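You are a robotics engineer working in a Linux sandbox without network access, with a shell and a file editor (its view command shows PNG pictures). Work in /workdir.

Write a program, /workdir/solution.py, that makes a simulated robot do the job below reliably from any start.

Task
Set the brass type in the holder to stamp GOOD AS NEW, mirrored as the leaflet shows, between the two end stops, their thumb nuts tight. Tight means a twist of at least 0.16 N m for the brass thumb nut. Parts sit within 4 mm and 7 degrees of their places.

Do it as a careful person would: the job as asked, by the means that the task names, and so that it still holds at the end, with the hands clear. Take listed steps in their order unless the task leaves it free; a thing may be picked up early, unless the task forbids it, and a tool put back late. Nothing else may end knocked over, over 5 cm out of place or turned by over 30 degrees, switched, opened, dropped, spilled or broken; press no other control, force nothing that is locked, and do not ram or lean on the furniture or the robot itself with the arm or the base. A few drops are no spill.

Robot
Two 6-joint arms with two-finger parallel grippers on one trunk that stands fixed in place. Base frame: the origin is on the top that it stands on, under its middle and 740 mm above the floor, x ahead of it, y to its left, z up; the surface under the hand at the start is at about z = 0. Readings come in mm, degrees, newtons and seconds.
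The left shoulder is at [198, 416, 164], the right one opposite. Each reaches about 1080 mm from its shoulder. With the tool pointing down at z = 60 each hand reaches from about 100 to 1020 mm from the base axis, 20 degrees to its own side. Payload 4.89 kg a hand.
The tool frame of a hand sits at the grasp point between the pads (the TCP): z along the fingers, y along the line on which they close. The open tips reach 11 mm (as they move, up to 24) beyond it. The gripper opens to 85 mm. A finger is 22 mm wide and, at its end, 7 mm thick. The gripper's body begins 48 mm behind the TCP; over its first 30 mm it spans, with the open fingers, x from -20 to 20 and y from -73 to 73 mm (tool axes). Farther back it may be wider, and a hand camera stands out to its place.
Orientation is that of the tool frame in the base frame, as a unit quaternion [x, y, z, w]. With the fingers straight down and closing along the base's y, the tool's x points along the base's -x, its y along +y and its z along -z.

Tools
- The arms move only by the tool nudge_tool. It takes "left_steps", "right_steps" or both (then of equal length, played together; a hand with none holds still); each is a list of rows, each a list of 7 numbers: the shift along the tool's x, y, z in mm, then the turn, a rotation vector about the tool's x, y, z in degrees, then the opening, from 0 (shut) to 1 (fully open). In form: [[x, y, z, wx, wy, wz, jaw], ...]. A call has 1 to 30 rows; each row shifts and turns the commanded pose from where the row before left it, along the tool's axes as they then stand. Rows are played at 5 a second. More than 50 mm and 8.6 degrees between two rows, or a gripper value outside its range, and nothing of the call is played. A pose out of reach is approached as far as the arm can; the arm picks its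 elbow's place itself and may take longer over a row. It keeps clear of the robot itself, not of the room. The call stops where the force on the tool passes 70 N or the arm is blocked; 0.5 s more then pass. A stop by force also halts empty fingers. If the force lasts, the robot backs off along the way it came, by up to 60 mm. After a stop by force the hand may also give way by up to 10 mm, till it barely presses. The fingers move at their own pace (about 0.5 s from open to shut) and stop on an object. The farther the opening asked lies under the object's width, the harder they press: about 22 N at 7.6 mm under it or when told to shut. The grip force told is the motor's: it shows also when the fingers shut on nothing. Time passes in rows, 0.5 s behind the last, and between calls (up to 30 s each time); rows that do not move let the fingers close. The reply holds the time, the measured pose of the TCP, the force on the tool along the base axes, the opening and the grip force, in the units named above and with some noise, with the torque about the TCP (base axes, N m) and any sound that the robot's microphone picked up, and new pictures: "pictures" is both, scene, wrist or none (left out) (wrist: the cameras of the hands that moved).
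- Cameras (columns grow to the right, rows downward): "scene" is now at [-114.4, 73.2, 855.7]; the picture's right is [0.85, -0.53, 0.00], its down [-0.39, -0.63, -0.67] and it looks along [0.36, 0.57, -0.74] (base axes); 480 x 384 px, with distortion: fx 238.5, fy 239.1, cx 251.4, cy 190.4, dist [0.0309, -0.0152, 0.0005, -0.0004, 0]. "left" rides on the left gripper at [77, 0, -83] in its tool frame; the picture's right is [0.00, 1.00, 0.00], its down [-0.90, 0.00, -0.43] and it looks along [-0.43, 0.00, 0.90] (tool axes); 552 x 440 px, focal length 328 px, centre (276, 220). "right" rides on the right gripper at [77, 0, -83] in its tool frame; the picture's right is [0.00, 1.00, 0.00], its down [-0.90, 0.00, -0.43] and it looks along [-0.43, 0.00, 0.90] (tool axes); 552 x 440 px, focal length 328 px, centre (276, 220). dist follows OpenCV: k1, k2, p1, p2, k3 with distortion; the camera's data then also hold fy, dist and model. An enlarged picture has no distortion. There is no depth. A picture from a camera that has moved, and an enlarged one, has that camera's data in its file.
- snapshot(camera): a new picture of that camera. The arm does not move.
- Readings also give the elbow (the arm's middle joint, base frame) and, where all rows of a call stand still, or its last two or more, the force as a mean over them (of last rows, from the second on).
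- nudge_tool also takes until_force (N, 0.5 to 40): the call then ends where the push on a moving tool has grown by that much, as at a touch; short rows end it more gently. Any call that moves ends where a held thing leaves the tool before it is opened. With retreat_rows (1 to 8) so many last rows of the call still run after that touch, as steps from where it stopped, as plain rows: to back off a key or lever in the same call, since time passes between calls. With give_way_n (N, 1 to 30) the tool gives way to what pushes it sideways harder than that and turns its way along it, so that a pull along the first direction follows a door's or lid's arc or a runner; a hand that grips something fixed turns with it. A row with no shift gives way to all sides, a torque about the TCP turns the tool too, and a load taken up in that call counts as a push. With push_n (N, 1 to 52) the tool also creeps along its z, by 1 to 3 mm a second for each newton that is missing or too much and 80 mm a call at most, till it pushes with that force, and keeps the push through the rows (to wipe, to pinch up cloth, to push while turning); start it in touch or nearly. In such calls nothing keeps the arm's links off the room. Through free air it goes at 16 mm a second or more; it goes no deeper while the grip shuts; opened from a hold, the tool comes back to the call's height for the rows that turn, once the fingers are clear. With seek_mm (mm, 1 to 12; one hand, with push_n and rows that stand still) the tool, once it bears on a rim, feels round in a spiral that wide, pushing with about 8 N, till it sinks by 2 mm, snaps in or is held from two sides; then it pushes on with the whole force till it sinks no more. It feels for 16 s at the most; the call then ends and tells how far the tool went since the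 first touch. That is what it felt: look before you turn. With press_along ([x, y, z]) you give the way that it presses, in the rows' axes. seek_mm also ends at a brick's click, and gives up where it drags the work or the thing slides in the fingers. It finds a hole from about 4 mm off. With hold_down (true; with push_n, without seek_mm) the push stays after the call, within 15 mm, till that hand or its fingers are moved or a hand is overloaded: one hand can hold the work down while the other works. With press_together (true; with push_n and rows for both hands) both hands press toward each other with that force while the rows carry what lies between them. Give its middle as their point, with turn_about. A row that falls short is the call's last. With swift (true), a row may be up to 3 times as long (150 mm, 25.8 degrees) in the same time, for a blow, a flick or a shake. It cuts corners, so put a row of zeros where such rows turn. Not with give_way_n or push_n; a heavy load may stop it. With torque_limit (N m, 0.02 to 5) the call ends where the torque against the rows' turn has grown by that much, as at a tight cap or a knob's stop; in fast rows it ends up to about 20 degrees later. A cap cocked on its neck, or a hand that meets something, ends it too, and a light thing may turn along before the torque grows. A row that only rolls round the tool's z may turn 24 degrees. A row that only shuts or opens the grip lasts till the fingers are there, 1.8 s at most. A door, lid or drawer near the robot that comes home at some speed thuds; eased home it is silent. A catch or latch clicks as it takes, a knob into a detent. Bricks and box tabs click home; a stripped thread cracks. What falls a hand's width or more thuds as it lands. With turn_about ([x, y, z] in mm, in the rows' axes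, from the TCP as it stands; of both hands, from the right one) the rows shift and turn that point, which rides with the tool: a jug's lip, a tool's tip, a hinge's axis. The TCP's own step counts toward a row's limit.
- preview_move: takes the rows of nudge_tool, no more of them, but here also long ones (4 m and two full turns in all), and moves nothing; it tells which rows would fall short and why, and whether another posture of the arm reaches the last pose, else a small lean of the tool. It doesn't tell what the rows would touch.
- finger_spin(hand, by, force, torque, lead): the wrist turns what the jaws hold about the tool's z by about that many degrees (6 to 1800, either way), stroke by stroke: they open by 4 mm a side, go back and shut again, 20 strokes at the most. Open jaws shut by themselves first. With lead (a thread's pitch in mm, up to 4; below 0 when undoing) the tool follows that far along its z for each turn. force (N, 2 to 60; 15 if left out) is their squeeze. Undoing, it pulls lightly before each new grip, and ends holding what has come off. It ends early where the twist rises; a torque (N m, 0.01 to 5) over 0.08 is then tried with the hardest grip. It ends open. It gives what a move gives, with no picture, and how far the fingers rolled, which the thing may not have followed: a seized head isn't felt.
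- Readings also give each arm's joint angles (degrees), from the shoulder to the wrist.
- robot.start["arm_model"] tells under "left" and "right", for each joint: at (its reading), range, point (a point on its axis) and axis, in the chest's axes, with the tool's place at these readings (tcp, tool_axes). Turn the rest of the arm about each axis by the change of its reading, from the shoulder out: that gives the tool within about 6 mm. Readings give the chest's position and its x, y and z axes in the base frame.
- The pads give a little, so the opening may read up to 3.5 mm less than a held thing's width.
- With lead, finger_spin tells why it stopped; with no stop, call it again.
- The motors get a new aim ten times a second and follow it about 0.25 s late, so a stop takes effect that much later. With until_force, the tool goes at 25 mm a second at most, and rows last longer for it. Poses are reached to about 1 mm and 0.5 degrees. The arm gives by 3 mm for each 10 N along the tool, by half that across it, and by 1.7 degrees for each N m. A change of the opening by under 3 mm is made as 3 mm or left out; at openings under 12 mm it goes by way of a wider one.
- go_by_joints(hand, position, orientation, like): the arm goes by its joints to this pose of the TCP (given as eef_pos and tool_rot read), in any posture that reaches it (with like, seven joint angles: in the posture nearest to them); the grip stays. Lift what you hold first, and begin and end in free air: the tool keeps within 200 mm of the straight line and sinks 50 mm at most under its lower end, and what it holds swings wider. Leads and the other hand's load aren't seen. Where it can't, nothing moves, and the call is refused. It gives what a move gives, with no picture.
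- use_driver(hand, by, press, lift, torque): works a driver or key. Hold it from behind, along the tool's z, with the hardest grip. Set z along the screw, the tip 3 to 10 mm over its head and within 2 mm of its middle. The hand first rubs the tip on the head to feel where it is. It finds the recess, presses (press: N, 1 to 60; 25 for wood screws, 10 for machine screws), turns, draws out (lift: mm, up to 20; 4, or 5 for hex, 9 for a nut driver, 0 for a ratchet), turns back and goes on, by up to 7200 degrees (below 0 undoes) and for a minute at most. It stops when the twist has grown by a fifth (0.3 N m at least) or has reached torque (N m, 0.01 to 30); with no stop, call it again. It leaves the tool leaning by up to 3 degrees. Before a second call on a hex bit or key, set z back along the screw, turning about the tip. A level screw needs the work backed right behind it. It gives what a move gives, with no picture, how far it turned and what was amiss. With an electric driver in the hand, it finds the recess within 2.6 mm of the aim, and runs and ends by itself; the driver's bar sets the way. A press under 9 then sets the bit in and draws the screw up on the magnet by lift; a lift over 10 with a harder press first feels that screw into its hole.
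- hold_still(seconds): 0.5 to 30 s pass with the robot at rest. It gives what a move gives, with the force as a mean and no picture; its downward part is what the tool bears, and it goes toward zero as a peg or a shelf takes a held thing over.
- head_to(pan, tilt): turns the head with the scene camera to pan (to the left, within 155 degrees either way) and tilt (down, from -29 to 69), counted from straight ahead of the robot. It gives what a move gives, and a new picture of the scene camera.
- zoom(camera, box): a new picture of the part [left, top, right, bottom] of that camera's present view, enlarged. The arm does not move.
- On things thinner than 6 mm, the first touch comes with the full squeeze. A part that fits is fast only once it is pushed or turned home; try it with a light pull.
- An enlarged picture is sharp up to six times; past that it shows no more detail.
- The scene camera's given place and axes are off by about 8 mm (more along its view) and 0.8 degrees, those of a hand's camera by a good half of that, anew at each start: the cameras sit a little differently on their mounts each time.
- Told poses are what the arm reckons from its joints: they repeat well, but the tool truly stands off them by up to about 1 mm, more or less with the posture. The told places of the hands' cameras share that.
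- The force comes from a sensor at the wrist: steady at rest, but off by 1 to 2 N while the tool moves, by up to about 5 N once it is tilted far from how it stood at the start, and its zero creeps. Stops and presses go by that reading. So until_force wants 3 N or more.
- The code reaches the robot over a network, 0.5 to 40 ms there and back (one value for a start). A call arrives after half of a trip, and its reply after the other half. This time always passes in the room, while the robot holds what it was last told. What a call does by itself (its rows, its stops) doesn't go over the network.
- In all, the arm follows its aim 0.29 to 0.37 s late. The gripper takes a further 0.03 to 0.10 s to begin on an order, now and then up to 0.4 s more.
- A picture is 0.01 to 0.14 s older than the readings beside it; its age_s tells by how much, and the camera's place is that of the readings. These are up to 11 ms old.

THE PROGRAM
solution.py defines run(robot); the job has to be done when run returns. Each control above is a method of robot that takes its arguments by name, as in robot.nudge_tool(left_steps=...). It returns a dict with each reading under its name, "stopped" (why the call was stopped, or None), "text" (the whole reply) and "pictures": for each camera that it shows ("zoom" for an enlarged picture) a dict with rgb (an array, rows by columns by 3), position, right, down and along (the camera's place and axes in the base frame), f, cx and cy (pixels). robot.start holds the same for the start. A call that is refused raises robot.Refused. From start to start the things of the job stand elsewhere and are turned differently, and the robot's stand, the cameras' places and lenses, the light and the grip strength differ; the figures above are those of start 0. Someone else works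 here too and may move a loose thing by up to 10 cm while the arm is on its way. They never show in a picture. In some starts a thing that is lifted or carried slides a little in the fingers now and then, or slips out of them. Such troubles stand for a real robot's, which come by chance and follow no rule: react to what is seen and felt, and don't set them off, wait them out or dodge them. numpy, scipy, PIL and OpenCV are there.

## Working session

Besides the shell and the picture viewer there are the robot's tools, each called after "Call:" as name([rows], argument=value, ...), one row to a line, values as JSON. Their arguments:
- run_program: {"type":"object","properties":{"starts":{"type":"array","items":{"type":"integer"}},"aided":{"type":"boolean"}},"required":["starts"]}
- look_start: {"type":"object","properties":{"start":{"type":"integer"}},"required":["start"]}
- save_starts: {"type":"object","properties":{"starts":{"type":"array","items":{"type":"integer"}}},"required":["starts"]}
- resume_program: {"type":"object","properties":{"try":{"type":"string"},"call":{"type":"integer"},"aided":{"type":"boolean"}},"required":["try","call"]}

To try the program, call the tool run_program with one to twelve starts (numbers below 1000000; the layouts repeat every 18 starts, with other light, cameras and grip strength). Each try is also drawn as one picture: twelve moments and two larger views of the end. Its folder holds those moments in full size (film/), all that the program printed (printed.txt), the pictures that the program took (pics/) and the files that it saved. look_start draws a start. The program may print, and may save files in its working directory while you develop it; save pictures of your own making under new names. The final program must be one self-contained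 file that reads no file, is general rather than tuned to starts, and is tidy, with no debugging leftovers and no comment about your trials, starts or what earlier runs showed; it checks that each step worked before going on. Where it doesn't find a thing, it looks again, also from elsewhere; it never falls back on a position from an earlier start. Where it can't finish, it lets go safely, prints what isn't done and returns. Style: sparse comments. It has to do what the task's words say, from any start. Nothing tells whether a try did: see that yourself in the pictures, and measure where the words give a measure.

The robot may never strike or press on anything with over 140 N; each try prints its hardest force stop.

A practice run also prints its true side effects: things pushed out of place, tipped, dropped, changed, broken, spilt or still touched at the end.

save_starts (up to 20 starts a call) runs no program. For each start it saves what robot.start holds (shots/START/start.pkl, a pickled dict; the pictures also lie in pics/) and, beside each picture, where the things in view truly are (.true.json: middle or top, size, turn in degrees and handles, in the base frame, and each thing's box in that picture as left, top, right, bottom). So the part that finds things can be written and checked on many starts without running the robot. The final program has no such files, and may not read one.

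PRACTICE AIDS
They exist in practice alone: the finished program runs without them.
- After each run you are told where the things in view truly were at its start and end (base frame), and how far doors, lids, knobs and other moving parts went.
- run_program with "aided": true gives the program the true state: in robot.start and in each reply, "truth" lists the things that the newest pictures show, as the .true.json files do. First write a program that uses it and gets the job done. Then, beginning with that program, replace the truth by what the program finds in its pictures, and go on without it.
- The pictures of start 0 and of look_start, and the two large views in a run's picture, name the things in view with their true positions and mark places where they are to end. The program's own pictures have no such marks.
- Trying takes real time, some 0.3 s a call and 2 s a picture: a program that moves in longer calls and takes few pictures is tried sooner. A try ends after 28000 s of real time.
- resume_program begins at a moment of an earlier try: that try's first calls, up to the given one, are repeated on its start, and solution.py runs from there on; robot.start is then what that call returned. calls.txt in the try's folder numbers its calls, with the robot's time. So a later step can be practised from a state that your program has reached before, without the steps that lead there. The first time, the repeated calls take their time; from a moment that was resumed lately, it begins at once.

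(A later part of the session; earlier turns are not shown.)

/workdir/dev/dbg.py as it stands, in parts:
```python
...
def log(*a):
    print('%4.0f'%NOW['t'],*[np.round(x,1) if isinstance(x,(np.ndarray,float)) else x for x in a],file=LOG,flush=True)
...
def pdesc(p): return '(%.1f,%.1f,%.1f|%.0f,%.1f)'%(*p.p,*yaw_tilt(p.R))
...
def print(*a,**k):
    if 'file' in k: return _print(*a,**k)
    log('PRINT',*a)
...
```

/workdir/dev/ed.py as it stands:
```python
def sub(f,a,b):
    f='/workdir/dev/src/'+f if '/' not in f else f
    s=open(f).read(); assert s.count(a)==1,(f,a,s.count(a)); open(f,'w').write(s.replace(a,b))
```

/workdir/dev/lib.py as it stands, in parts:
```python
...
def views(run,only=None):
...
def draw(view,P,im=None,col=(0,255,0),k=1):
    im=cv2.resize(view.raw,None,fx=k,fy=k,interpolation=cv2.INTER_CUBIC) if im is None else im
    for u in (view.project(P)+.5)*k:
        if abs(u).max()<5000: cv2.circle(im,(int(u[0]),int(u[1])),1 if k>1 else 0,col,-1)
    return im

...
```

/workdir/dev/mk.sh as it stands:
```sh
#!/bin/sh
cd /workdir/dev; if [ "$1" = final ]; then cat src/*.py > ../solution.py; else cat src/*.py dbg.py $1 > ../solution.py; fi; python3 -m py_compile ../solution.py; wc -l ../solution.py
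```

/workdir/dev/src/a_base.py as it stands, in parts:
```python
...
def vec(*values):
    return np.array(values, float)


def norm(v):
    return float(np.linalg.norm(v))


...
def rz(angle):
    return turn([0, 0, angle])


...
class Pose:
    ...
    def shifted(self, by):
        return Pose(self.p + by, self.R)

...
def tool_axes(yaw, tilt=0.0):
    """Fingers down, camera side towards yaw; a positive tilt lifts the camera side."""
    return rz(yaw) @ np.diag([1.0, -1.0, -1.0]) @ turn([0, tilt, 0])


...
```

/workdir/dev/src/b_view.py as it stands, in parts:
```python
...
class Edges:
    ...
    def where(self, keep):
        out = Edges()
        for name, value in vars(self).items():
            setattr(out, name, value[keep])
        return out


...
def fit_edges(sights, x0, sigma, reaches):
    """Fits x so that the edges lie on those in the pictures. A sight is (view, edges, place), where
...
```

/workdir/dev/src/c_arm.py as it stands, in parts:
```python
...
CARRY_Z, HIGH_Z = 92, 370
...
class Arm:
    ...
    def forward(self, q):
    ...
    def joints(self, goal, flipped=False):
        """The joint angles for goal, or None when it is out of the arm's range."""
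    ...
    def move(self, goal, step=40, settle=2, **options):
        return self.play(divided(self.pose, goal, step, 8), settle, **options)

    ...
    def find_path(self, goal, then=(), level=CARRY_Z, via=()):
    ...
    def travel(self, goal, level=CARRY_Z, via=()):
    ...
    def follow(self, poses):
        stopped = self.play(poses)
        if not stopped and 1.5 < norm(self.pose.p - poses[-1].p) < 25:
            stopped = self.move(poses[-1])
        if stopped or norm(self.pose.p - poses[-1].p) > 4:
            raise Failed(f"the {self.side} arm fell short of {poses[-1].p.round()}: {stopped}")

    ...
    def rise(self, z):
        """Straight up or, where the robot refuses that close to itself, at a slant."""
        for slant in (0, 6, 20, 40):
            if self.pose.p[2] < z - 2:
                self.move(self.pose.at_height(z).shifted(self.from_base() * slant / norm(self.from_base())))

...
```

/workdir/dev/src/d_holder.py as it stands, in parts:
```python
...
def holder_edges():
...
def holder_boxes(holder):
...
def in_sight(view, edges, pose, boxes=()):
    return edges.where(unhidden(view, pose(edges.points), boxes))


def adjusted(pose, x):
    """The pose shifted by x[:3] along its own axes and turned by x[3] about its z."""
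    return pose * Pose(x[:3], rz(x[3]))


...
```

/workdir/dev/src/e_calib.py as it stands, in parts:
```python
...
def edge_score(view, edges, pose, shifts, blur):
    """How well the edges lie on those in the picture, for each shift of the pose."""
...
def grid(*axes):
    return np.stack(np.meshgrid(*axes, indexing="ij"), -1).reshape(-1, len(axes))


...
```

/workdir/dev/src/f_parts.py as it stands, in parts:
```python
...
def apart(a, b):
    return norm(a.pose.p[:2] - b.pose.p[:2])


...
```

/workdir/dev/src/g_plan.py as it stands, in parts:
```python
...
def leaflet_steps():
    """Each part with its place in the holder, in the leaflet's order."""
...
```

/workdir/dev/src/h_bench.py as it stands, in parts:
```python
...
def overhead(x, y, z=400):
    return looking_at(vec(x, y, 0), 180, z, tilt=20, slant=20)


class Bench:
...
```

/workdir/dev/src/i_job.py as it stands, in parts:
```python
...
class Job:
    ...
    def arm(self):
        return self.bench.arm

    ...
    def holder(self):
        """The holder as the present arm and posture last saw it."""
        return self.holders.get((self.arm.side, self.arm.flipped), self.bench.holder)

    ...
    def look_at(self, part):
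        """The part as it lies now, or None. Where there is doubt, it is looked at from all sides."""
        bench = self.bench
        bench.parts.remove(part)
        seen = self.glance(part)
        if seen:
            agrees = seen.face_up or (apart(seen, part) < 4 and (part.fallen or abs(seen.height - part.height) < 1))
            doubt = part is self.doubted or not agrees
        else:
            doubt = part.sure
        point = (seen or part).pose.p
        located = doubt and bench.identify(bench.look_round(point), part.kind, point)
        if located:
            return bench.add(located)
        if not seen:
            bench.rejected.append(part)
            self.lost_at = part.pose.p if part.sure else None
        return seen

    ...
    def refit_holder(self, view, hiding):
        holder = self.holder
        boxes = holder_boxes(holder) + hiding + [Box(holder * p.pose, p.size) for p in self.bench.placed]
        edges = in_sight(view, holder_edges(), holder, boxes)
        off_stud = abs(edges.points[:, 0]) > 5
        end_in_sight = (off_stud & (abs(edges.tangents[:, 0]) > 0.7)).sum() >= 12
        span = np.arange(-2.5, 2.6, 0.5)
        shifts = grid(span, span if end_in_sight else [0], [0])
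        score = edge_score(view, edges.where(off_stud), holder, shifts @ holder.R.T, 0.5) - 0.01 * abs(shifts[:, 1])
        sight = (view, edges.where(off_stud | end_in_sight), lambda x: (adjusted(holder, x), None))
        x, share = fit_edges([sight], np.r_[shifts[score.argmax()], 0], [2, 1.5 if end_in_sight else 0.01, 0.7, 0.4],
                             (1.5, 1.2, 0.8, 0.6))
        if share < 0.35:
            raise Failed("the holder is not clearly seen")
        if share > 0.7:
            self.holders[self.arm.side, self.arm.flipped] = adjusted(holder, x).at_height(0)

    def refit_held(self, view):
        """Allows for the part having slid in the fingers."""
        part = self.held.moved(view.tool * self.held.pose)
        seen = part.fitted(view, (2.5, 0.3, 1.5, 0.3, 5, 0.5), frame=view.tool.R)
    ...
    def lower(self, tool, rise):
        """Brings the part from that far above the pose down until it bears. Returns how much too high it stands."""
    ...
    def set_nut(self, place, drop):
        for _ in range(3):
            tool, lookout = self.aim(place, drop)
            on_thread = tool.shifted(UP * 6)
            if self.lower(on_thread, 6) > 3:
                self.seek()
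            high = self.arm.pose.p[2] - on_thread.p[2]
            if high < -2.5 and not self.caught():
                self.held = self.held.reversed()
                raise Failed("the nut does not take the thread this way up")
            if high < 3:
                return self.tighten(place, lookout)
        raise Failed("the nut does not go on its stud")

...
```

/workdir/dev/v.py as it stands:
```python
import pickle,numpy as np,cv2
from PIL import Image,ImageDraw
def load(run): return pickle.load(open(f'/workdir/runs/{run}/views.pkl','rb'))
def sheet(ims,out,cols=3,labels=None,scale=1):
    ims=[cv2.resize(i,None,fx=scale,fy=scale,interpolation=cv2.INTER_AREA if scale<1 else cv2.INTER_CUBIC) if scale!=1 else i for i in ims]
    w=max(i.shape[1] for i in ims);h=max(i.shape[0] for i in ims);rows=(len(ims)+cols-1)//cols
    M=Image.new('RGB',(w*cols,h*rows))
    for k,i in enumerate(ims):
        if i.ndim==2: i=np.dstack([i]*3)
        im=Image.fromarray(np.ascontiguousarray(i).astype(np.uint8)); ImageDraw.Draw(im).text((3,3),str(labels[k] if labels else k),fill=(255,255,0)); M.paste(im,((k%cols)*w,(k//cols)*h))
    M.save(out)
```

```bash
cd /workdir/dev; cat > t48.py <<'E'
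from lib import *
def refit(v,holder,hiding,sp=2.5,sy=1.5):
    boxes=holder_boxes(holder)+hiding
    edges=in_sight(v,holder_edges(),holder,boxes)
    off=abs(edges.points[:,0])>5
    end=(off&(abs(edges.tangents[:,0])>0.7)).sum()>=12
    span=np.arange(-sp,sp+.1,0.5)
    shifts=grid(span,span if end else [0],[0])
    score=edge_score(v,edges.where(off),holder,shifts@holder.R.T,0.5)-0.01*abs(shifts[:,1])
    sight=(v,edges.where(off|end),lambda x:(adjusted(holder,x),None))
    x,share=fit_edges([sight],np.r_[shifts[score.argmax()],0],[2,sy if end else .01,.7,.4],(1.5,1.2,.8,.6))
    _,s0=fit_edges([sight],np.zeros(4),[.01]*4,(.6,))
    return x,share,s0,end,sight[1],shifts[score.argmax()]
ims=[]
for v in views('037_start144',[54,55,65,66,83]):
    for sp in (2.5,5):
        x,sh,s0,end,e,first=refit(v,v.holder,[p.box for p in v.found],sp)
        print(v.n,sp,first,x.round(1),round(sh,2),round(s0,2),end,len(e.points))
    if v.n in(54,83): ims.append(draw(v,adjusted(v.holder,x)(e.points),k=2,col=(255,0,255)))
cv2.imwrite('m1.png',np.hstack(ims)[:,:,::-1])
E
python3 t48.py; sed -n 60,110p ../runs/037_start144/log.txt | cut -c1-170
```

```text
54 2.5 [ 2.5 -2.   0. ] [ 2.3 -2.7 -0.2  0.1] 0.52 0.06 True 81
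54 5 [ 2.5 -4.5  0. ] [ 2.4 -4.5 -0.4  0. ] 0.91 0.06 True 81
55 2.5 [ 2.5 -2.   0. ] [ 2.3 -2.5 -0.2  0. ] 0.6 0.09 True 80
55 5 [ 2.5 -4.   0. ] [ 2.3 -4.4 -0.4  0. ] 0.95 0.09 True 80
65 2.5 [ 2.5 -2.   0. ] [ 2.2 -2.8 -0.2  0. ] 0.56 0.15 True 81
65 5 [ 2.5 -4.5  0. ] [ 2.3 -4.5 -0.3  0. ] 0.96 0.15 True 81
66 2.5 [ 2.5 -2.   0. ] [ 2.3 -2.6 -0.2  0.1] 0.58 0.1 True 81
66 5 [ 2.5 -4.   0. ] [ 2.4 -4.3 -0.3  0. ] 0.93 0.1 True 81
83 2.5 [ 2.5 -2.5  0. ] [ 2.3 -2.8 -0.2  0. ] 0.61 0.18 True 84
83 5 [ 2.5 -4.   0. ] [ 2.3 -4.4 -0.3  0. ] 1.0 0.18 True 84
 482 plan left F (368.6,535.8,26.8|180,0.0) 35.3 -> (258.9,469.7,59.8|270,0.0) 
 482 bar left (258.9,469.7,59.8|270,0.0)
 482 plan left F (368.6,535.8,26.8|90,0.0) 35.3 -> (258.9,469.7,59.8|90,0.0) 
 484 look v68 nut(368.6,535.8,6.5|30 h11 s0.98) -> nut(369.4,536.7,6.4|78 h11 s0.96)
 484 plan left F (369.4,536.7,26.8|78,0.0) 35.3 -> (258.9,469.7,59.8|90,0.0) 
 486 FAILED take the nut has been moved
 486 PRINT the nut has been moved
 488 plan left F (369.4,536.7,26.8|78,0.0) 35.3 -> (258.9,469.7,59.8|90,0.0) 
 523 locate v72-75 [447.9 499.6   7. ] nut(446.0,501.4,6.0|-0 h11 s0.97) tilt 0
 523 locate v72-75 [446.  501.4   6. ] space(446.4,500.5,6.0|-10 h16 s0.25) tilt 77
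 523 look v75 nut(369.4,536.7,6.4|78 h11 s0.96) -> nut(446.0,501.4,6.0|-0 h11 s1.00)
 523 plan left  (446.0,501.4,28.1|270,0.0) 35.3 -> (339.1,552.9,27.7|270,0.2) DETOUR
 523 plan left  (446.0,501.4,28.1|270,0.0) 35.3 -> (339.1,552.9,27.7|270,0.2) DETOUR
 536 look v76 nut(446.0,501.4,6.0|-0 h11 s1.00) -> nut(445.9,500.8,6.9|-0 h11 s0.96)
 536 plan left  (445.9,500.8,29.0|90,0.0) 35.3 -> (339.1,552.8,27.7|270,-0.0) DETOUR
 536 plan left  (445.9,500.8,29.0|90,0.0) 35.3 -> (339.1,552.8,27.7|270,-0.0) DETOUR
 547 look v77 nut(445.9,500.8,6.9|-0 h11 s0.96) -> nut(446.2,502.1,7.3|-0 h11 s0.95)
 547 plan left  (446.2,502.1,29.5|270,-0.0) 35.3 -> (339.1,552.8,27.7|270,0.0) DETOUR
 547 plan left  (446.2,502.1,29.5|270,-0.0) 35.3 -> (339.1,552.8,27.7|270,0.0) DETOUR
 556 look v78 nut(446.2,502.1,7.3|-0 h11 s0.95) -> nut(445.9,500.8,7.7|-0 h11 s0.96)
 556 plan left  (445.9,500.8,29.9|270,-0.0) 35.3 -> (339.1,552.8,27.7|270,0.0) DETOUR
 563 took v79 23.2 [ 0.7 -0.  21.5] s0.97 [ 0.1 -0.7 -0.2]
 573 released (339.6,552.6,29.0|-90,0.3)
 574 plan left F (339.6,551.7,26.8|-90,0.0) 35.3 -> (258.9,469.7,59.8|90,0.0) 
 585 look v81 nut(339.6,551.7,5.5|-270 h11 s1.00) -> nut(342.7,550.0,6.3|-270 h11 s0.96)
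 585 plan left F (342.7,550.0,26.8|-90,0.0) 35.3 -> (258.9,469.7,59.8|90,0.0) 
 591 took v82 23.2 [ 0.5  0.  21. ] s0.99 [-0.5  0.5  0.2]
 598 held [ 1.5  0.  20. ] s0.91 [ 1.1  0.  -1.  -0.   0.8  0. ]
 598 holder v83 [259.2 603.    0. ] -0.1 share 0.61 [ 2.3 -2.8 -0.2  0. ]
 603 lower 5.2 [-0.1  0.6  5.2] [0.1 0.3 0.8]
 611 STOP stopped in row 3 (left hand): it sank and bears again, or is held from two sides; the commanded pose is now the measured one
 611 seek [260.9 465.9  64.8]
 766 STOP the twist at the wrist rose to the torque asked for
 770 check v84 False nut(260.5,468.4,38.5|-0 h11 s0.13) [ 1.5 -1.3  0.   0.   0.   0. ]
 804 check v85 True nut(258.2,468.1,39.5|-0 h11 s0.92) [-0.7 -1.6  1.  -0.   0.  -0. ]
 804 check v86 True nut(258.9,467.9,39.9|-0 h11 s0.90) [-0.  -1.8  1.4 -0.   0.  -0. ]
 804 check v87 True nut(258.7,467.9,39.8|-0 h11 s0.94) [-0.3 -1.8  1.3  0.   0.  -0. ]
 804 == step 2G
 804 plan left  (169.3,794.8,44.3|257,0.0) 33.0 -> (259.0,520.6,58.3|270,0.0) 
 809 look v88 G(168.6,791.9,19.9|-13 h23 s0.92) -> G(168.3,790.1,19.8|-14 h23 s1.06)
 809 plan left  (169.0,793.0,44.3|256,0.0) 33.0 -> (259.0,520.6,58.3|270,0.0) 
 814 took v89 21.2 [ 2.9  0.  25.3] s1.01 [ 0.4 -0.1  0.1]
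 818 held [ 3.  -0.  24.8] s0.80 [ 0.1 -0.  -0.5 -0.   0.  -0. ]
 818 holder v90 [258.4 601.1   0. ] -0.1 share 0.92 [-0.8 -1.9  0.1  0. ]
 825 lower 0.6 [-0.2  0.   0.6] [-0.5  0.2  0. ]
 829 released (258.2,519.0,59.5|270,-0.2)
 831 check v91 True G(258.4,516.5,33.6|-0 h23 s0.91) [0.2 0.8 0.1 0.  0.  0.1]
 831 == step 3O
 831 plan left  (209.8,878.2,44.3|-76,0.0) 33.0 -> (259.1,539.7,58.3|270,0.0) 
 835 look v92 O(210.4,875.8,21.0|-166 h23 s0.88) -> O(210.5,873.9,20.3|-167 h23 s1.05)
 835 plan left  (210.0,876.3,44.3|-77,0.0) 33.0 -> (259.1,539.7,58.3|270,0.0) 
```

View /workdir/dev/m1.png

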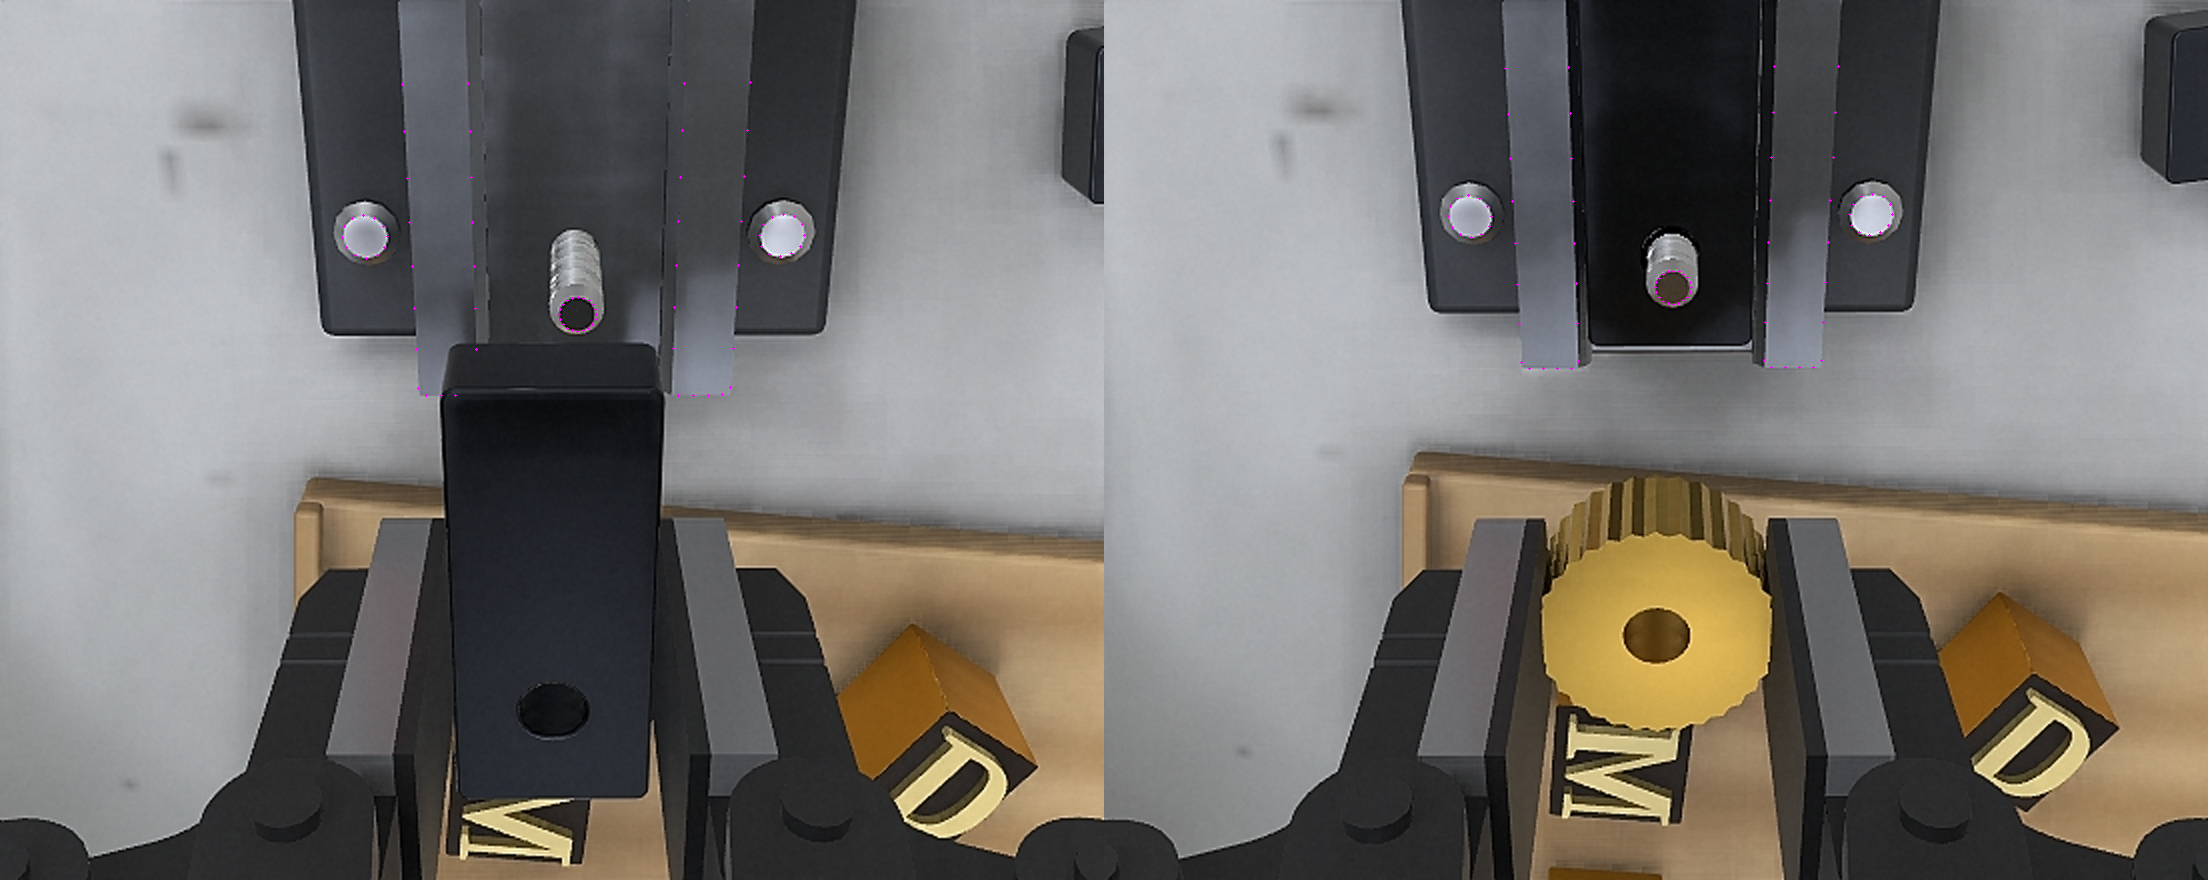

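```bash
cd /workdir/dev; python3 - <<'E'
from ed import sub
sub('i_job.py','''        span = np.arange(-2.5, 2.6, 0.5)
        shifts = grid(span, span if end_in_sight else [0], [0])
        score = edge_score(view, edges.where(off_stud), holder, shifts @ holder.R.T, 0.5) - 0.01 * abs(shifts[:, 1])
        sight = (view, edges.where(off_stud | end_in_sight), lambda x: (adjusted(holder, x), None))
        x, share = fit_edges([sight], np.r_[shifts[score.argmax()], 0], [2, 1.5 if end_in_sight else 0.01, 0.7, 0.4],
                             (1.5, 1.2, 0.8, 0.6))
''','''        sight = (view, edges.where(off_stud | end_in_sight), lambda x: (adjusted(holder, x), None))
        x, share = None, 0.0
        for most, better_by in ((2.5, 0.0), (7, 0.15)):
            span = np.arange(-most, most + 0.1, 0.5)
            shifts = grid(span, span if end_in_sight else [0], [0])
            score = edge_score(view, edges.where(off_stud), holder, shifts @ holder.R.T, 0.5)
            first = np.r_[shifts[(score - 0.01 * abs(shifts[:, 1])).argmax()], 0]
            fit = fit_edges([sight], first, [2, 1.5 if end_in_sight else 0.01, 0.7, 0.4], (1.5, 1.2, 0.8, 0.6))
            if fit[1] > share + better_by:
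                x, share = fit
''')
sub('i_job.py','if self.lower(on_thread, 6) > 3:','if self.lower(on_thread, 6) > 2.2:')
sub('i_job.py','''            agrees = seen.face_up or (apart(seen, part) < 4 and (part.fallen or abs(seen.height - part.height) < 1))
''','''            near = apart(seen, part) < (8 if self.arm.flipped else 4)
            agrees = seen.face_up or (near and (part.fallen or abs(seen.height - part.height) < 1))
''')
E
cat > t49.py <<'E'
from lib import *
import sys,types
n=0
for run in sorted(glob.glob('/workdir/runs/02[467]_start*')+glob.glob('/workdir/runs/03[47]_start*')):
    name=run.split('/')[-1]
    try: V=views(name+'/../'+name,['aim'])
    except Exception as e: continue
    for v in V:
        if v.holder is None: continue
        j=types.SimpleNamespace(holder=v.holder,bench=types.SimpleNamespace(placed=leaflet_steps()[:int(''.join(c for c in v.d['step'] if c.isdigit()))]),holders={},arm=types.SimpleNamespace(side='l',flipped=0))
        try: Job.refit_holder(j,v,[p.box for p in v.found])
        except Failed as e: print(name,v.n,e); continue
        n+=1
        h=j.holders.get(('l',0))
        if h is None or norm(h.p-v.holder.p)>0.8: print(name,v.n,v.d['step'],h and (h.p-v.holder.p).round(1))
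print(n)
E
time python3 t49.py; python3 - <<'E'
import glob,cv2,numpy as np
fs=[glob.glob(f'/workdir/runs/037_start{k}/film/*')[0] for k in (139,142)]
print(sorted(glob.glob('/workdir/runs/037_start139/film/*')))
fs=[f'/workdir/shots/{k}/pics/000_scene.png' for k in (1,3,5,7,13,16)]
ims=[cv2.imread(f) for f in fs]; print([i is not None for i in ims])
cv2.imwrite('/workdir/dev/m1.png',np.vstack([np.hstack(ims[:3]),np.hstack(ims[3:])]))
E
```

```text
037_start144 54 0stop [ 2.4 -4.5  0. ]
037_start144 55 0stop [ 2.3 -4.4  0. ]
037_start144 56 0stop [ 2.4 -4.4  0. ]
037_start144 65 0stop [ 2.3 -4.5  0. ]
037_start144 66 0stop [ 2.4 -4.3  0. ]
037_start144 83 1nut [ 2.3 -4.4  0. ]
453
['/workdir/runs/037_start139/film/00_0s.png', '/workdir/runs/037_start139/film/01_23s.png', '/workdir/runs/037_start139/film/02_54s.png', '/workdir/runs/037_start139/film/03_75s.png', '/workdir/runs/037_start139/film/04_100s.png', '/workdir/runs/037_start139/film/05_184s.png', '/workdir/runs/037_start139/film/06_323s.png', '/workdir/runs/037_start139/film/07_399s.png', '/workdir/runs/037_start139/film/08_511s.png', '/workdir/runs/037_start139/film/09_634s.png', '/workdir/runs/037_start139/film/10_825s.png', '/workdir/runs/037_start139/film/11_1063s.png']
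[True, True, True, True, True, True]
real	0m29.189s
user	0m25.497s
sys	0m3.253s
```

View /workdir/runs/037_start139/film.png

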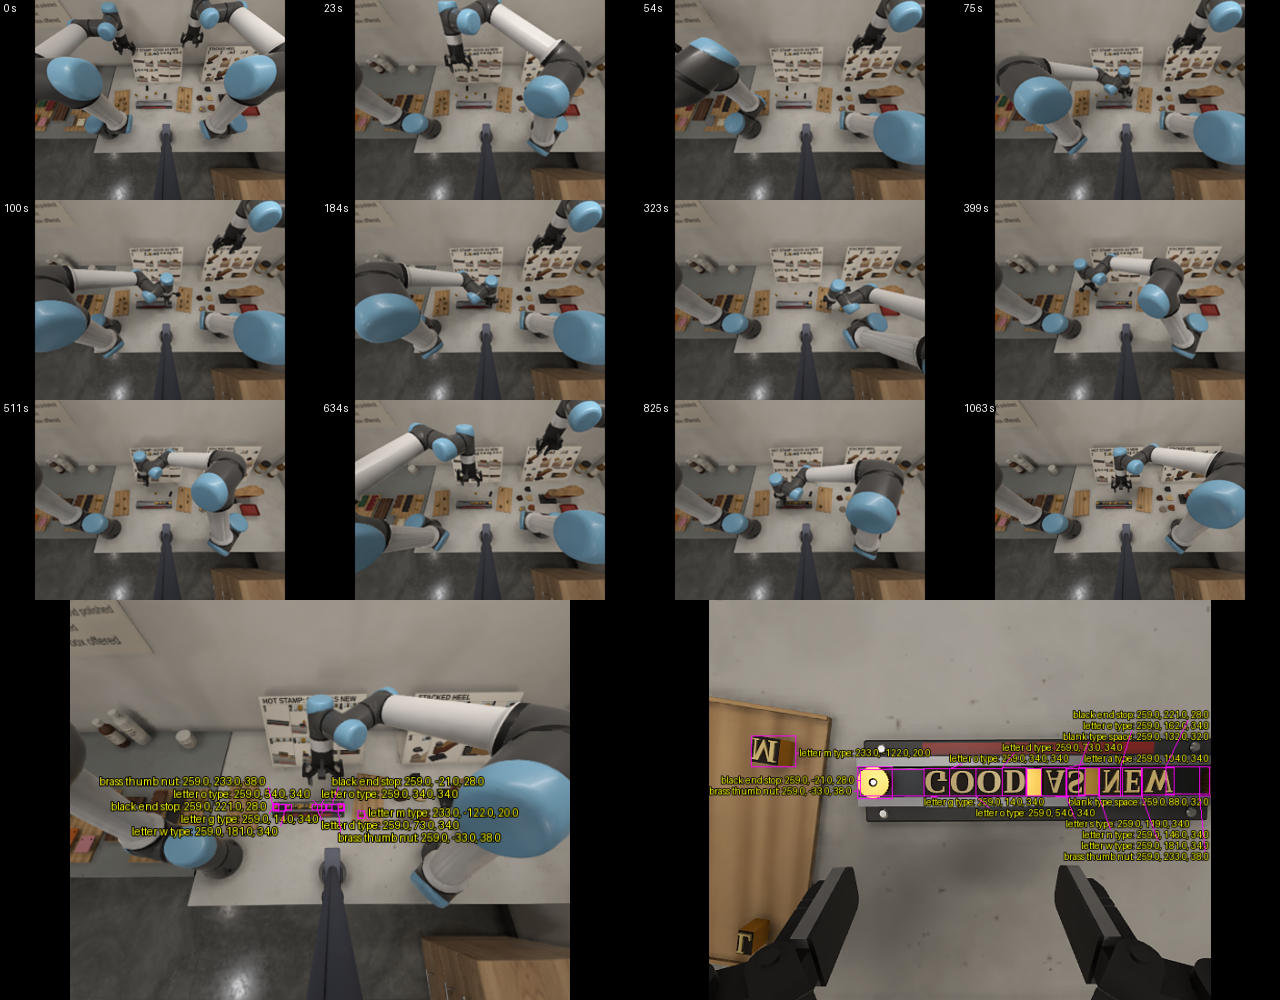

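```bash
cd /workdir/dev; cat > x10.py <<'E'

def run(robot):
    b=Bench(robot); right,left=b.arms
    for a in b.arms: a.rise(HIGH_Z)
    for park in (Pose([420,-330,400],tool_axes(180)),Pose([420,-330,560],tool_axes(180)),Pose([400,-420,560],tool_axes(180))):
        left.travel(overhead(320,250),HIGH_Z)
        try: right.travel(park,HIGH_Z)
        except Failed as e: log(e); continue
        out=[]
        for pt in ([300,-200],[206,-289],[330,-280],[170,-200]):
            for yaw in (270,180,90,0):
                pose=Pose(vec(*pt,0)+rz(yaw)@[40,0,110],tool_axes(yaw))
                path=left.joints(pose) is not None and left.find_path(pose,level=110)
                if not path: out.append('-'); continue
                try: left.follow(path); out.append('o')
                except Failed: out.append('X'); left.move(left.pose.shifted([0,40,0]))
            out.append(' ')
        log(park.p,right.q,''.join(out))
E
./mk.sh x10.py
```

```text
2215 ../solution.py
```

Call:
run_program(starts=[139])

```text
start 139: the program ran to its end; ended at 175 s after 154 calls; force stops 0; side effects: none; picture: runs/038_start139/film.png
truly, at the start (base frame, mm): letter g type middle [268.0, 343.0, 20.0], turned -1.0 degrees; letter o type middle [224.0, -176.0, 20.0], turned -99.0 degrees; letter o type middle [303.0, 394.0, 20.0], turned 29.0 degrees; letter d type middle [287.0, -131.0, 20.0], turned -99.0 degrees; letter s type middle [331.0, -193.0, 20.0], turned -99.0 degrees; letter n type middle [221.0, 342.0, 20.0], turned -93.0 degrees; letter e type middle [278.0, -184.0, 20.0], turned -99.0 degrees; letter w type middle [251.0, 405.0, 20.0], turned -84.0 degrees; black end stop middle [341.0, 8.0, 6.0], turned 176.0 degrees; black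 end stop middle [422.0, 172.0, 6.0], turned -176.0 degrees; brass thumb nut middle [331.0, 171.0, 6.0], turned -68.0 degrees; brass thumb nut middle [369.0, 91.0, 6.0], turned -8.0 degrees; leaflet middle [576.0, 69.0, 133.0], turned -88.0 degrees; letter i type middle [311.0, 357.0, 20.0], turned -84.0 degrees; type board middle [281.0, 381.0, 6.0], turned -84.0 degrees; black rubber heel tip middle [409.0, -379.0, 5.0], turned -90.0 degrees
truly, at the end (base frame, mm): letter g type middle [268.0, 343.0, 20.0], turned -1.0 degrees; letter o type middle [224.0, -176.0, 20.0], turned -99.0 degrees; letter o type middle [303.0, 394.0, 20.0], turned 29.0 degrees; letter d type middle [287.0, -131.0, 20.0], turned -99.0 degrees; letter s type middle [331.0, -193.0, 20.0], turned -99.0 degrees; letter n type middle [221.0, 342.0, 20.0], turned -93.0 degrees; letter e type middle [278.0, -184.0, 20.0], turned -99.0 degrees; black end stop middle [341.0, 8.0, 6.0], turned 176.0 degrees; black end stop middle [422.0, 172.0, 6.0], turned -176.0 degrees; brass thumb nut middle [331.0, 171.0, 6.0], turned -68.0 degrees; brass thumb nut middle [369.0, 91.0, 6.0], turned -8.0 degrees; letter m type middle [233.0, -122.0, 20.0], turned -99.0 degrees; cracked heel lift middle [214.0, -304.0, 5.0], turned -81.0 degrees; type board middle [309.0, -162.0, 6.0], turned -99.0 degrees; dark heel lift middle [319.0, -294.0, 5.0], turned -80.0 degrees; new heel lift middle [229.0, -379.0, 5.0], turned -96.0 degrees
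```

```bash
cd /workdir/dev; cut -c1-170 ../runs/038_start139/log.txt
```

```text
  57 [ 420. -330.  400.] [ -7.  -18.8  97.7  78.7  90.1  -7.1] oooo ---o oooo --oo 
 115 [ 420. -330.  560.] [ -7.1 -10.7  66.6  56.   90.1  -7.3] oooo ---o oooo --oo 
 175 [ 400. -420.  560.] [-23.6 -14.8  69.4  54.6  89.6 -23.2] oooo ---o oooo --oo 
```

```bash
cd /workdir/dev; awk '$1>=560 && $1<=720' ../runs/037_start139/log.txt | cut -c1-200; awk '$2>=590 && $2<=625' ../runs/037_start139/calls.txt | cut -c1-200
```

```text
 561 took v77 20.8 [ 5.7 -0.  24.6] s0.79 [-0.1 -0.   0.1]
 565 held [ 6.  -0.  24.1] s0.53 [ 0.3 -0.  -0.5 -0.1  0.1  0.1]
 565 holder v78 [259.2 100.7   0. ] 0.0 share 0.92 [0.2 0.  0.3 0. ]
 572 lower 0.6 [ 0.1 -0.2  0.6] [-0.6  0.4  1.4]
 576 released (259.2,125.9,58.9|270,-0.4)
 578 check v79 True S(259.3,120.7,33.6|-1 h23 s0.86) [ 0.1  1.   0.1 -0.   0.  -0.6]
 578 == step 9space
 578 plan left  (211.7,-278.1,36.3|50,0.0) 33.0 -> (259.7,139.2,58.3|90,0.0) 
 584 parked right
 594 bar left (211.7,-278.1,36.3|50,0.0)
 594 plan left  (203.4,-288.1,36.3|230,0.0) 33.0 -> (259.7,139.2,58.3|90,0.0) 
 594 bar left (203.4,-288.1,36.3|230,0.0)
 594 plan left  (211.7,-278.1,36.3|230,0.0) 33.0 -> (259.7,139.2,58.3|-90,0.0) 
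 594 bar left (259.7,139.2,58.3|-90,0.0)
 594 plan left  (207.5,-283.1,37.2|-40,-0.0) 24.0 -> (339.7,150.6,37.0|270,-0.0) DETOUR
 596 bar left (207.5,-283.1,37.2|-40,-0.0)
 596 plan left  (207.5,-283.1,37.2|140,-0.0) 24.0 -> (339.7,150.6,37.0|270,0.0) DETOUR
 596 bar left (207.5,-283.1,37.2|140,-0.0)
 596 plan left  (212.4,-277.3,30.6|230,20.0) 33.0 -> (339.7,158.2,30.4|270,20.0) DETOUR
 608 STOP stopped in row 18 (left hand): the arm was blocked (arm near the other arm); the commanded pose is now the measured one
 608 FAILED look_at the left arm fell short of [ 253. -280.  110.]: stopped in row 18 (left hand): the arm was blocked (arm near the other arm); the commanded pose is now the measured one
 608 PRINT the left arm fell short of [ 253. -280.  110.]: stopped in row 18 (left hand): the arm was blocked (arm near the other arm); the commanded pose is now the measured one
 608 plan left  (221.4,-287.0,33.7|-40,-25.0) 24.0 -> (339.7,171.5,25.8|270,55.0) DETOUR
 620 STOP stopped in row 18 (left hand): the arm was blocked (arm near the other arm); the commanded pose is now the measured one
 620 FAILED look_at the left arm fell short of [ 213. -240.  110.]: stopped in row 18 (left hand): the arm was blocked (arm near the other arm); the commanded pose is now the measured one
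 620 PRINT the left arm fell short of [ 213. -240.  110.]: stopped in row 18 (left hand): the arm was blocked (arm near the other arm); the commanded pose is now the measured one
 620 plan left  (212.2,-282.9,33.7|-42,-25.0) 24.0 -> (339.7,171.5,25.8|270,55.0) DETOUR
 626 look v84 space(204.2,-275.8,10.5|-222 h21 s0.51) -> None
 647 survey I(310.9,357.3,19.7|6 h23 s0.93)4 W(251.1,405.3,19.4|6 h23 s0.91)4 N(220.9,341.9,19.5|-2 h23 s0.75)3 space(207.3,-284.6,10.0|-220 h19 s0.83)2 M(234.9,-122.7,20.1|-10 h23 s0.96)4 E(279.1,-18
 647 plan left  (212.2,-278.8,30.9|230,20.0) 33.0 -> (339.7,58.2,30.4|270,20.0) DETOUR
 660 STOP stopped in row 17 (left hand): the arm was blocked (arm near the other arm); the commanded pose is now the measured one
 660 FAILED look_at the left arm fell short of [ 251. -278.  110.]: stopped in row 17 (left hand): the arm was blocked (arm near the other arm); the commanded pose is now the measured one
 660 PRINT the left arm fell short of [ 251. -278.  110.]: stopped in row 17 (left hand): the arm was blocked (arm near the other arm); the commanded pose is now the measured one
 676 survey I(310.9,357.3,19.7|6 h23 s0.93)4 W(251.1,405.3,19.4|6 h23 s0.91)4 N(220.9,341.7,19.6|-2 h23 s0.75)3 space(207.2,-284.3,9.7|-220 h19 s0.86)2 M(234.9,-122.4,20.3|-9 h23 s0.96)4 E(279.1,-184.
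 676 plan left  (212.1,-278.4,30.7|230,20.0) 33.0 -> (339.7,58.2,30.4|270,20.0) DETOUR
 680 bar left (212.1,-278.4,30.7|230,20.0)
 680 plan left  (202.4,-290.2,30.7|50,20.0) 30.0 -> (339.7,58.2,30.4|270,20.0) DETOUR
 680 bar left (202.4,-290.2,30.7|50,20.0)
 680 plan left  (200.5,-278.7,33.7|-40,20.0) 24.0 -> (339.7,59.3,33.5|270,20.0) DETOUR
 682 bar left (200.5,-278.7,33.7|-40,20.0)
 682 plan left  (214.0,-289.9,33.7|140,20.0) 24.0 -> (339.7,59.3,33.5|270,20.0) DETOUR
 682 bar left (214.0,-289.9,33.7|140,20.0)
 682 plan left  (213.2,-277.0,29.9|50,-25.0) 33.0 -> (339.7,41.1,29.7|270,-25.0) DETOUR
 699 locate v111-113 [ 206.2 -289.    10.4] space(210.6,-280.9,19.6|-40 h19 s0.80) tilt 0
 699 locate v111-113 [ 210.6 -280.9   19.6] nut(210.6,-280.5,19.9|-129 h23 s0.29) tilt 90
 699 look v113 space(207.2,-284.3,9.7|-220 h19 s0.86) -> space(210.6,-280.9,19.6|-40 h19 s1.00)
 699 plan left  (216.8,-273.8,39.8|50,-25.0) 33.0 -> (339.7,41.3,29.8|270,-24.6) DETOUR
 699 plan left  (216.8,-273.8,39.8|50,-25.0) 33.0 -> (339.7,41.3,29.8|270,-24.6) DETOUR
 705 look v114 space(210.6,-280.9,19.6|-40 h19 s1.00) -> space(210.5,-281.2,19.6|-40 h19 s1.00)
 705 plan left  (216.6,-274.1,39.7|50,-25.0) 33.0 -> (339.7,41.3,29.8|270,-24.6) DETOUR
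 710 took v115 20.8 [ 0.6  0.  22.9] s0.97 [-0.1  0.2 -0.3]
403 593.1 s nudge_tool
404 594.4 s nudge_tool
405 594.4 s preview_move
406 594.4 s preview_move
407 594.5 s preview_move
408 594.5 s preview_move
409 594.5 s preview_move
410 594.5 s preview_move
411 594.6 s preview_move
412 596.5 s nudge_tool
413 596.5 s preview_move
414 596.5 s preview_move
415 596.9 s preview_move
416 596.9 s preview_move
417 598.7 s nudge_tool
418 598.7 s preview_move
419 598.8 s preview_move
420 602.2 s nudge_tool
421 603.4 s nudge_tool
422 603.4 s zoom
423 603.7 s preview_move
424 603.7 s preview_move
425 603.7 s preview_move
426 603.7 s preview_move
427 603.7 s preview_move
428 603.7 s preview_move
429 603.7 s preview_move
430 603.8 s preview_move
431 603.8 s preview_move
432 603.8 s preview_move
433 603.8 s preview_move
434 603.8 s preview_move
435 603.8 s preview_move
436 607.8 s nudge_tool
437 609.8 s nudge_tool
438 609.9 s preview_move
439 609.9 s preview_move
440 614.9 s nudge_tool
441 614.9 s zoom
442 615.3 s zoom
443 616.0 s preview_move
444 616.0 s preview_move
445 616.0 s preview_move
446 616.0 s preview_move
447 616.0 s preview_move
448 616.0 s preview_move
449 616.1 s preview_move
450 616.1 s preview_move
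451 616.1 s preview_move
452 616.1 s preview_move
453 620.2 s nudge_tool
454 622.2 s nudge_tool
455 622.2 s preview_move
456 622.3 s preview_move
```

```bash
cd /workdir/dev; cat > x10.py <<'E'

def run(robot):
    b=Bench(robot); right,left=b.arms
    for a in b.arms: a.rise(HIGH_Z)
    for park in (Pose([420,-330,400],tool_axes(180)),Pose([420,-330,560],tool_axes(180)),Pose([430,-440,480],tool_axes(180))):
        left.travel(overhead(320,250),HIGH_Z)
        try: right.travel(park,HIGH_Z)
        except Failed as e: log(e); continue
        out=[]
        pt=vec(213,-280,0)
        for yaw,tilt in ((230,20),(-40,-25),(50,-25),(140,20),(50,0),(230,0),(50,20),(140,-25),(-40,20)):
          for pose in (Pose(pt+[0,0,92],tool_axes(yaw,tilt)),*[Pose(pt+rz(y)@[40,0,110],tool_axes(y)) for y in (0,90)]):
                path=left.joints(pose) is not None and left.find_path(pose,level=pose.p[2])
                if not path: out.append('-'); continue
                try: left.follow(path); out.append('o')
                except Failed: out.append('X'); log(pdesc(left.pose),left.q,[x.round() for x in left.forward(left.q)[2][2:]])
          out.append(' ')
        log(park.p,right.q,''.join(out),right.forward(right.q)[2].round().tolist())
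E
./mk.sh x10.py
```

```text
2215 ../solution.py
```

Call:
run_program(starts=[139])

```text
start 139: the program ran to its end; ended at 133 s after 247 calls; force stops 0; side effects: none; picture: runs/039_start139/film.png
truly, at the start (base frame, mm): letter g type middle [268.0, 343.0, 20.0], turned -1.0 degrees; letter o type middle [224.0, -176.0, 20.0], turned -99.0 degrees; letter o type middle [303.0, 394.0, 20.0], turned 29.0 degrees; letter d type middle [287.0, -131.0, 20.0], turned -99.0 degrees; letter s type middle [331.0, -193.0, 20.0], turned -99.0 degrees; letter n type middle [221.0, 342.0, 20.0], turned -93.0 degrees; letter e type middle [278.0, -184.0, 20.0], turned -99.0 degrees; letter w type middle [251.0, 405.0, 20.0], turned -84.0 degrees; black end stop middle [341.0, 8.0, 6.0], turned 176.0 degrees; black end stop middle [422.0, 172.0, 6.0], turned -176.0 degrees; brass thumb nut middle [331.0, 171.0, 6.0], turned -68.0 degrees; brass thumb nut middle [369.0, 91.0, 6.0], turned -8.0 degrees; leaflet middle [576.0, 69.0, 133.0], turned -88.0 degrees; letter i type middle [311.0, 357.0, 20.0], turned -84.0 degrees; type board middle [281.0, 381.0, 6.0], turned -84.0 degrees; black rubber heel tip middle [409.0, -379.0, 5.0], turned -90.0 degrees
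truly, at the end (base frame, mm): letter o type middle [224.0, -176.0, 20.0], turned -99.0 degrees; letter d type middle [287.0, -131.0, 20.0], turned -99.0 degrees; letter s type middle [331.0, -193.0, 20.0], turned -99.0 degrees; letter e type middle [278.0, -184.0, 20.0], turned -99.0 degrees; black end stop middle [341.0, 8.0, 6.0], turned 176.0 degrees; black end stop middle [422.0, 172.0, 6.0], turned -176.0 degrees; brass thumb nut middle [331.0, 171.0, 6.0], turned -68.0 degrees; brass thumb nut middle [369.0, 91.0, 6.0], turned -8.0 degrees; cracked heel lift middle [214.0, -304.0, 5.0], turned -81.0 degrees; dark heel lift middle [319.0, -294.0, 5.0], turned -80.0 degrees; pale heel lift middle [319.0, -379.0, 5.0], turned -88.0 degrees; type board middle [309.0, -162.0, 6.0], turned -99.0 degrees; letter m type middle [233.0, -122.0, 20.0], turned -99.0 degrees; letter l type middle [393.0, -149.0, 20.0], turned -99.0 degrees; black rubber heel tip middle [409.0, -379.0, 5.0], turned -90.0 degrees; leaflet middle [583.0, -540.0, 133.0], turned -90.0 degrees
```

```bash
cd /workdir/dev; grep -v STOP ../runs/039_start139/log.txt | cut -c1-290 
```

```text
  51 [ 420. -330.  400.] [ -7.  -18.8  97.6  78.6  90.1  -7.2] oo- oo- oo- oo- oo- -o- -o- -o- -o-  [[60.0, -420.0, 164.0], [77.0, -283.0, 164.0], [-75.0, -396.0, 566.0], [306.0, -443.0, 642.0], [322.0, -317.0, 642.0], [421.0, -330.0, 542.0]]
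 105 [ 420. -330.  560.] [ -7.2 -10.9  66.8  56.   90.   -7.4] oo- oo- oo- oo- oo- -o- -o- -o- -o-  [[60.0, -420.0, 164.0], [77.0, -283.0, 164.0], [-19.0, -403.0, 581.0], [303.0, -444.0, 801.0], [319.0, -318.0, 801.0], [418.0, -330.0, 701.0]]
 133 [ 430. -440.  480.] [-24.3 -15.9  83.4  67.4  90.  -23.9] -o- -o- -o- -o- -o- -o- -o- -o- -o-  [[60.0, -420.0, 164.0], [117.0, -294.0, 164.0], [-43.0, -366.0, 573.0], [287.0, -515.0, 723.0], [339.0, -399.0, 723.0], [430.0, -440.0, 622.0]]
```

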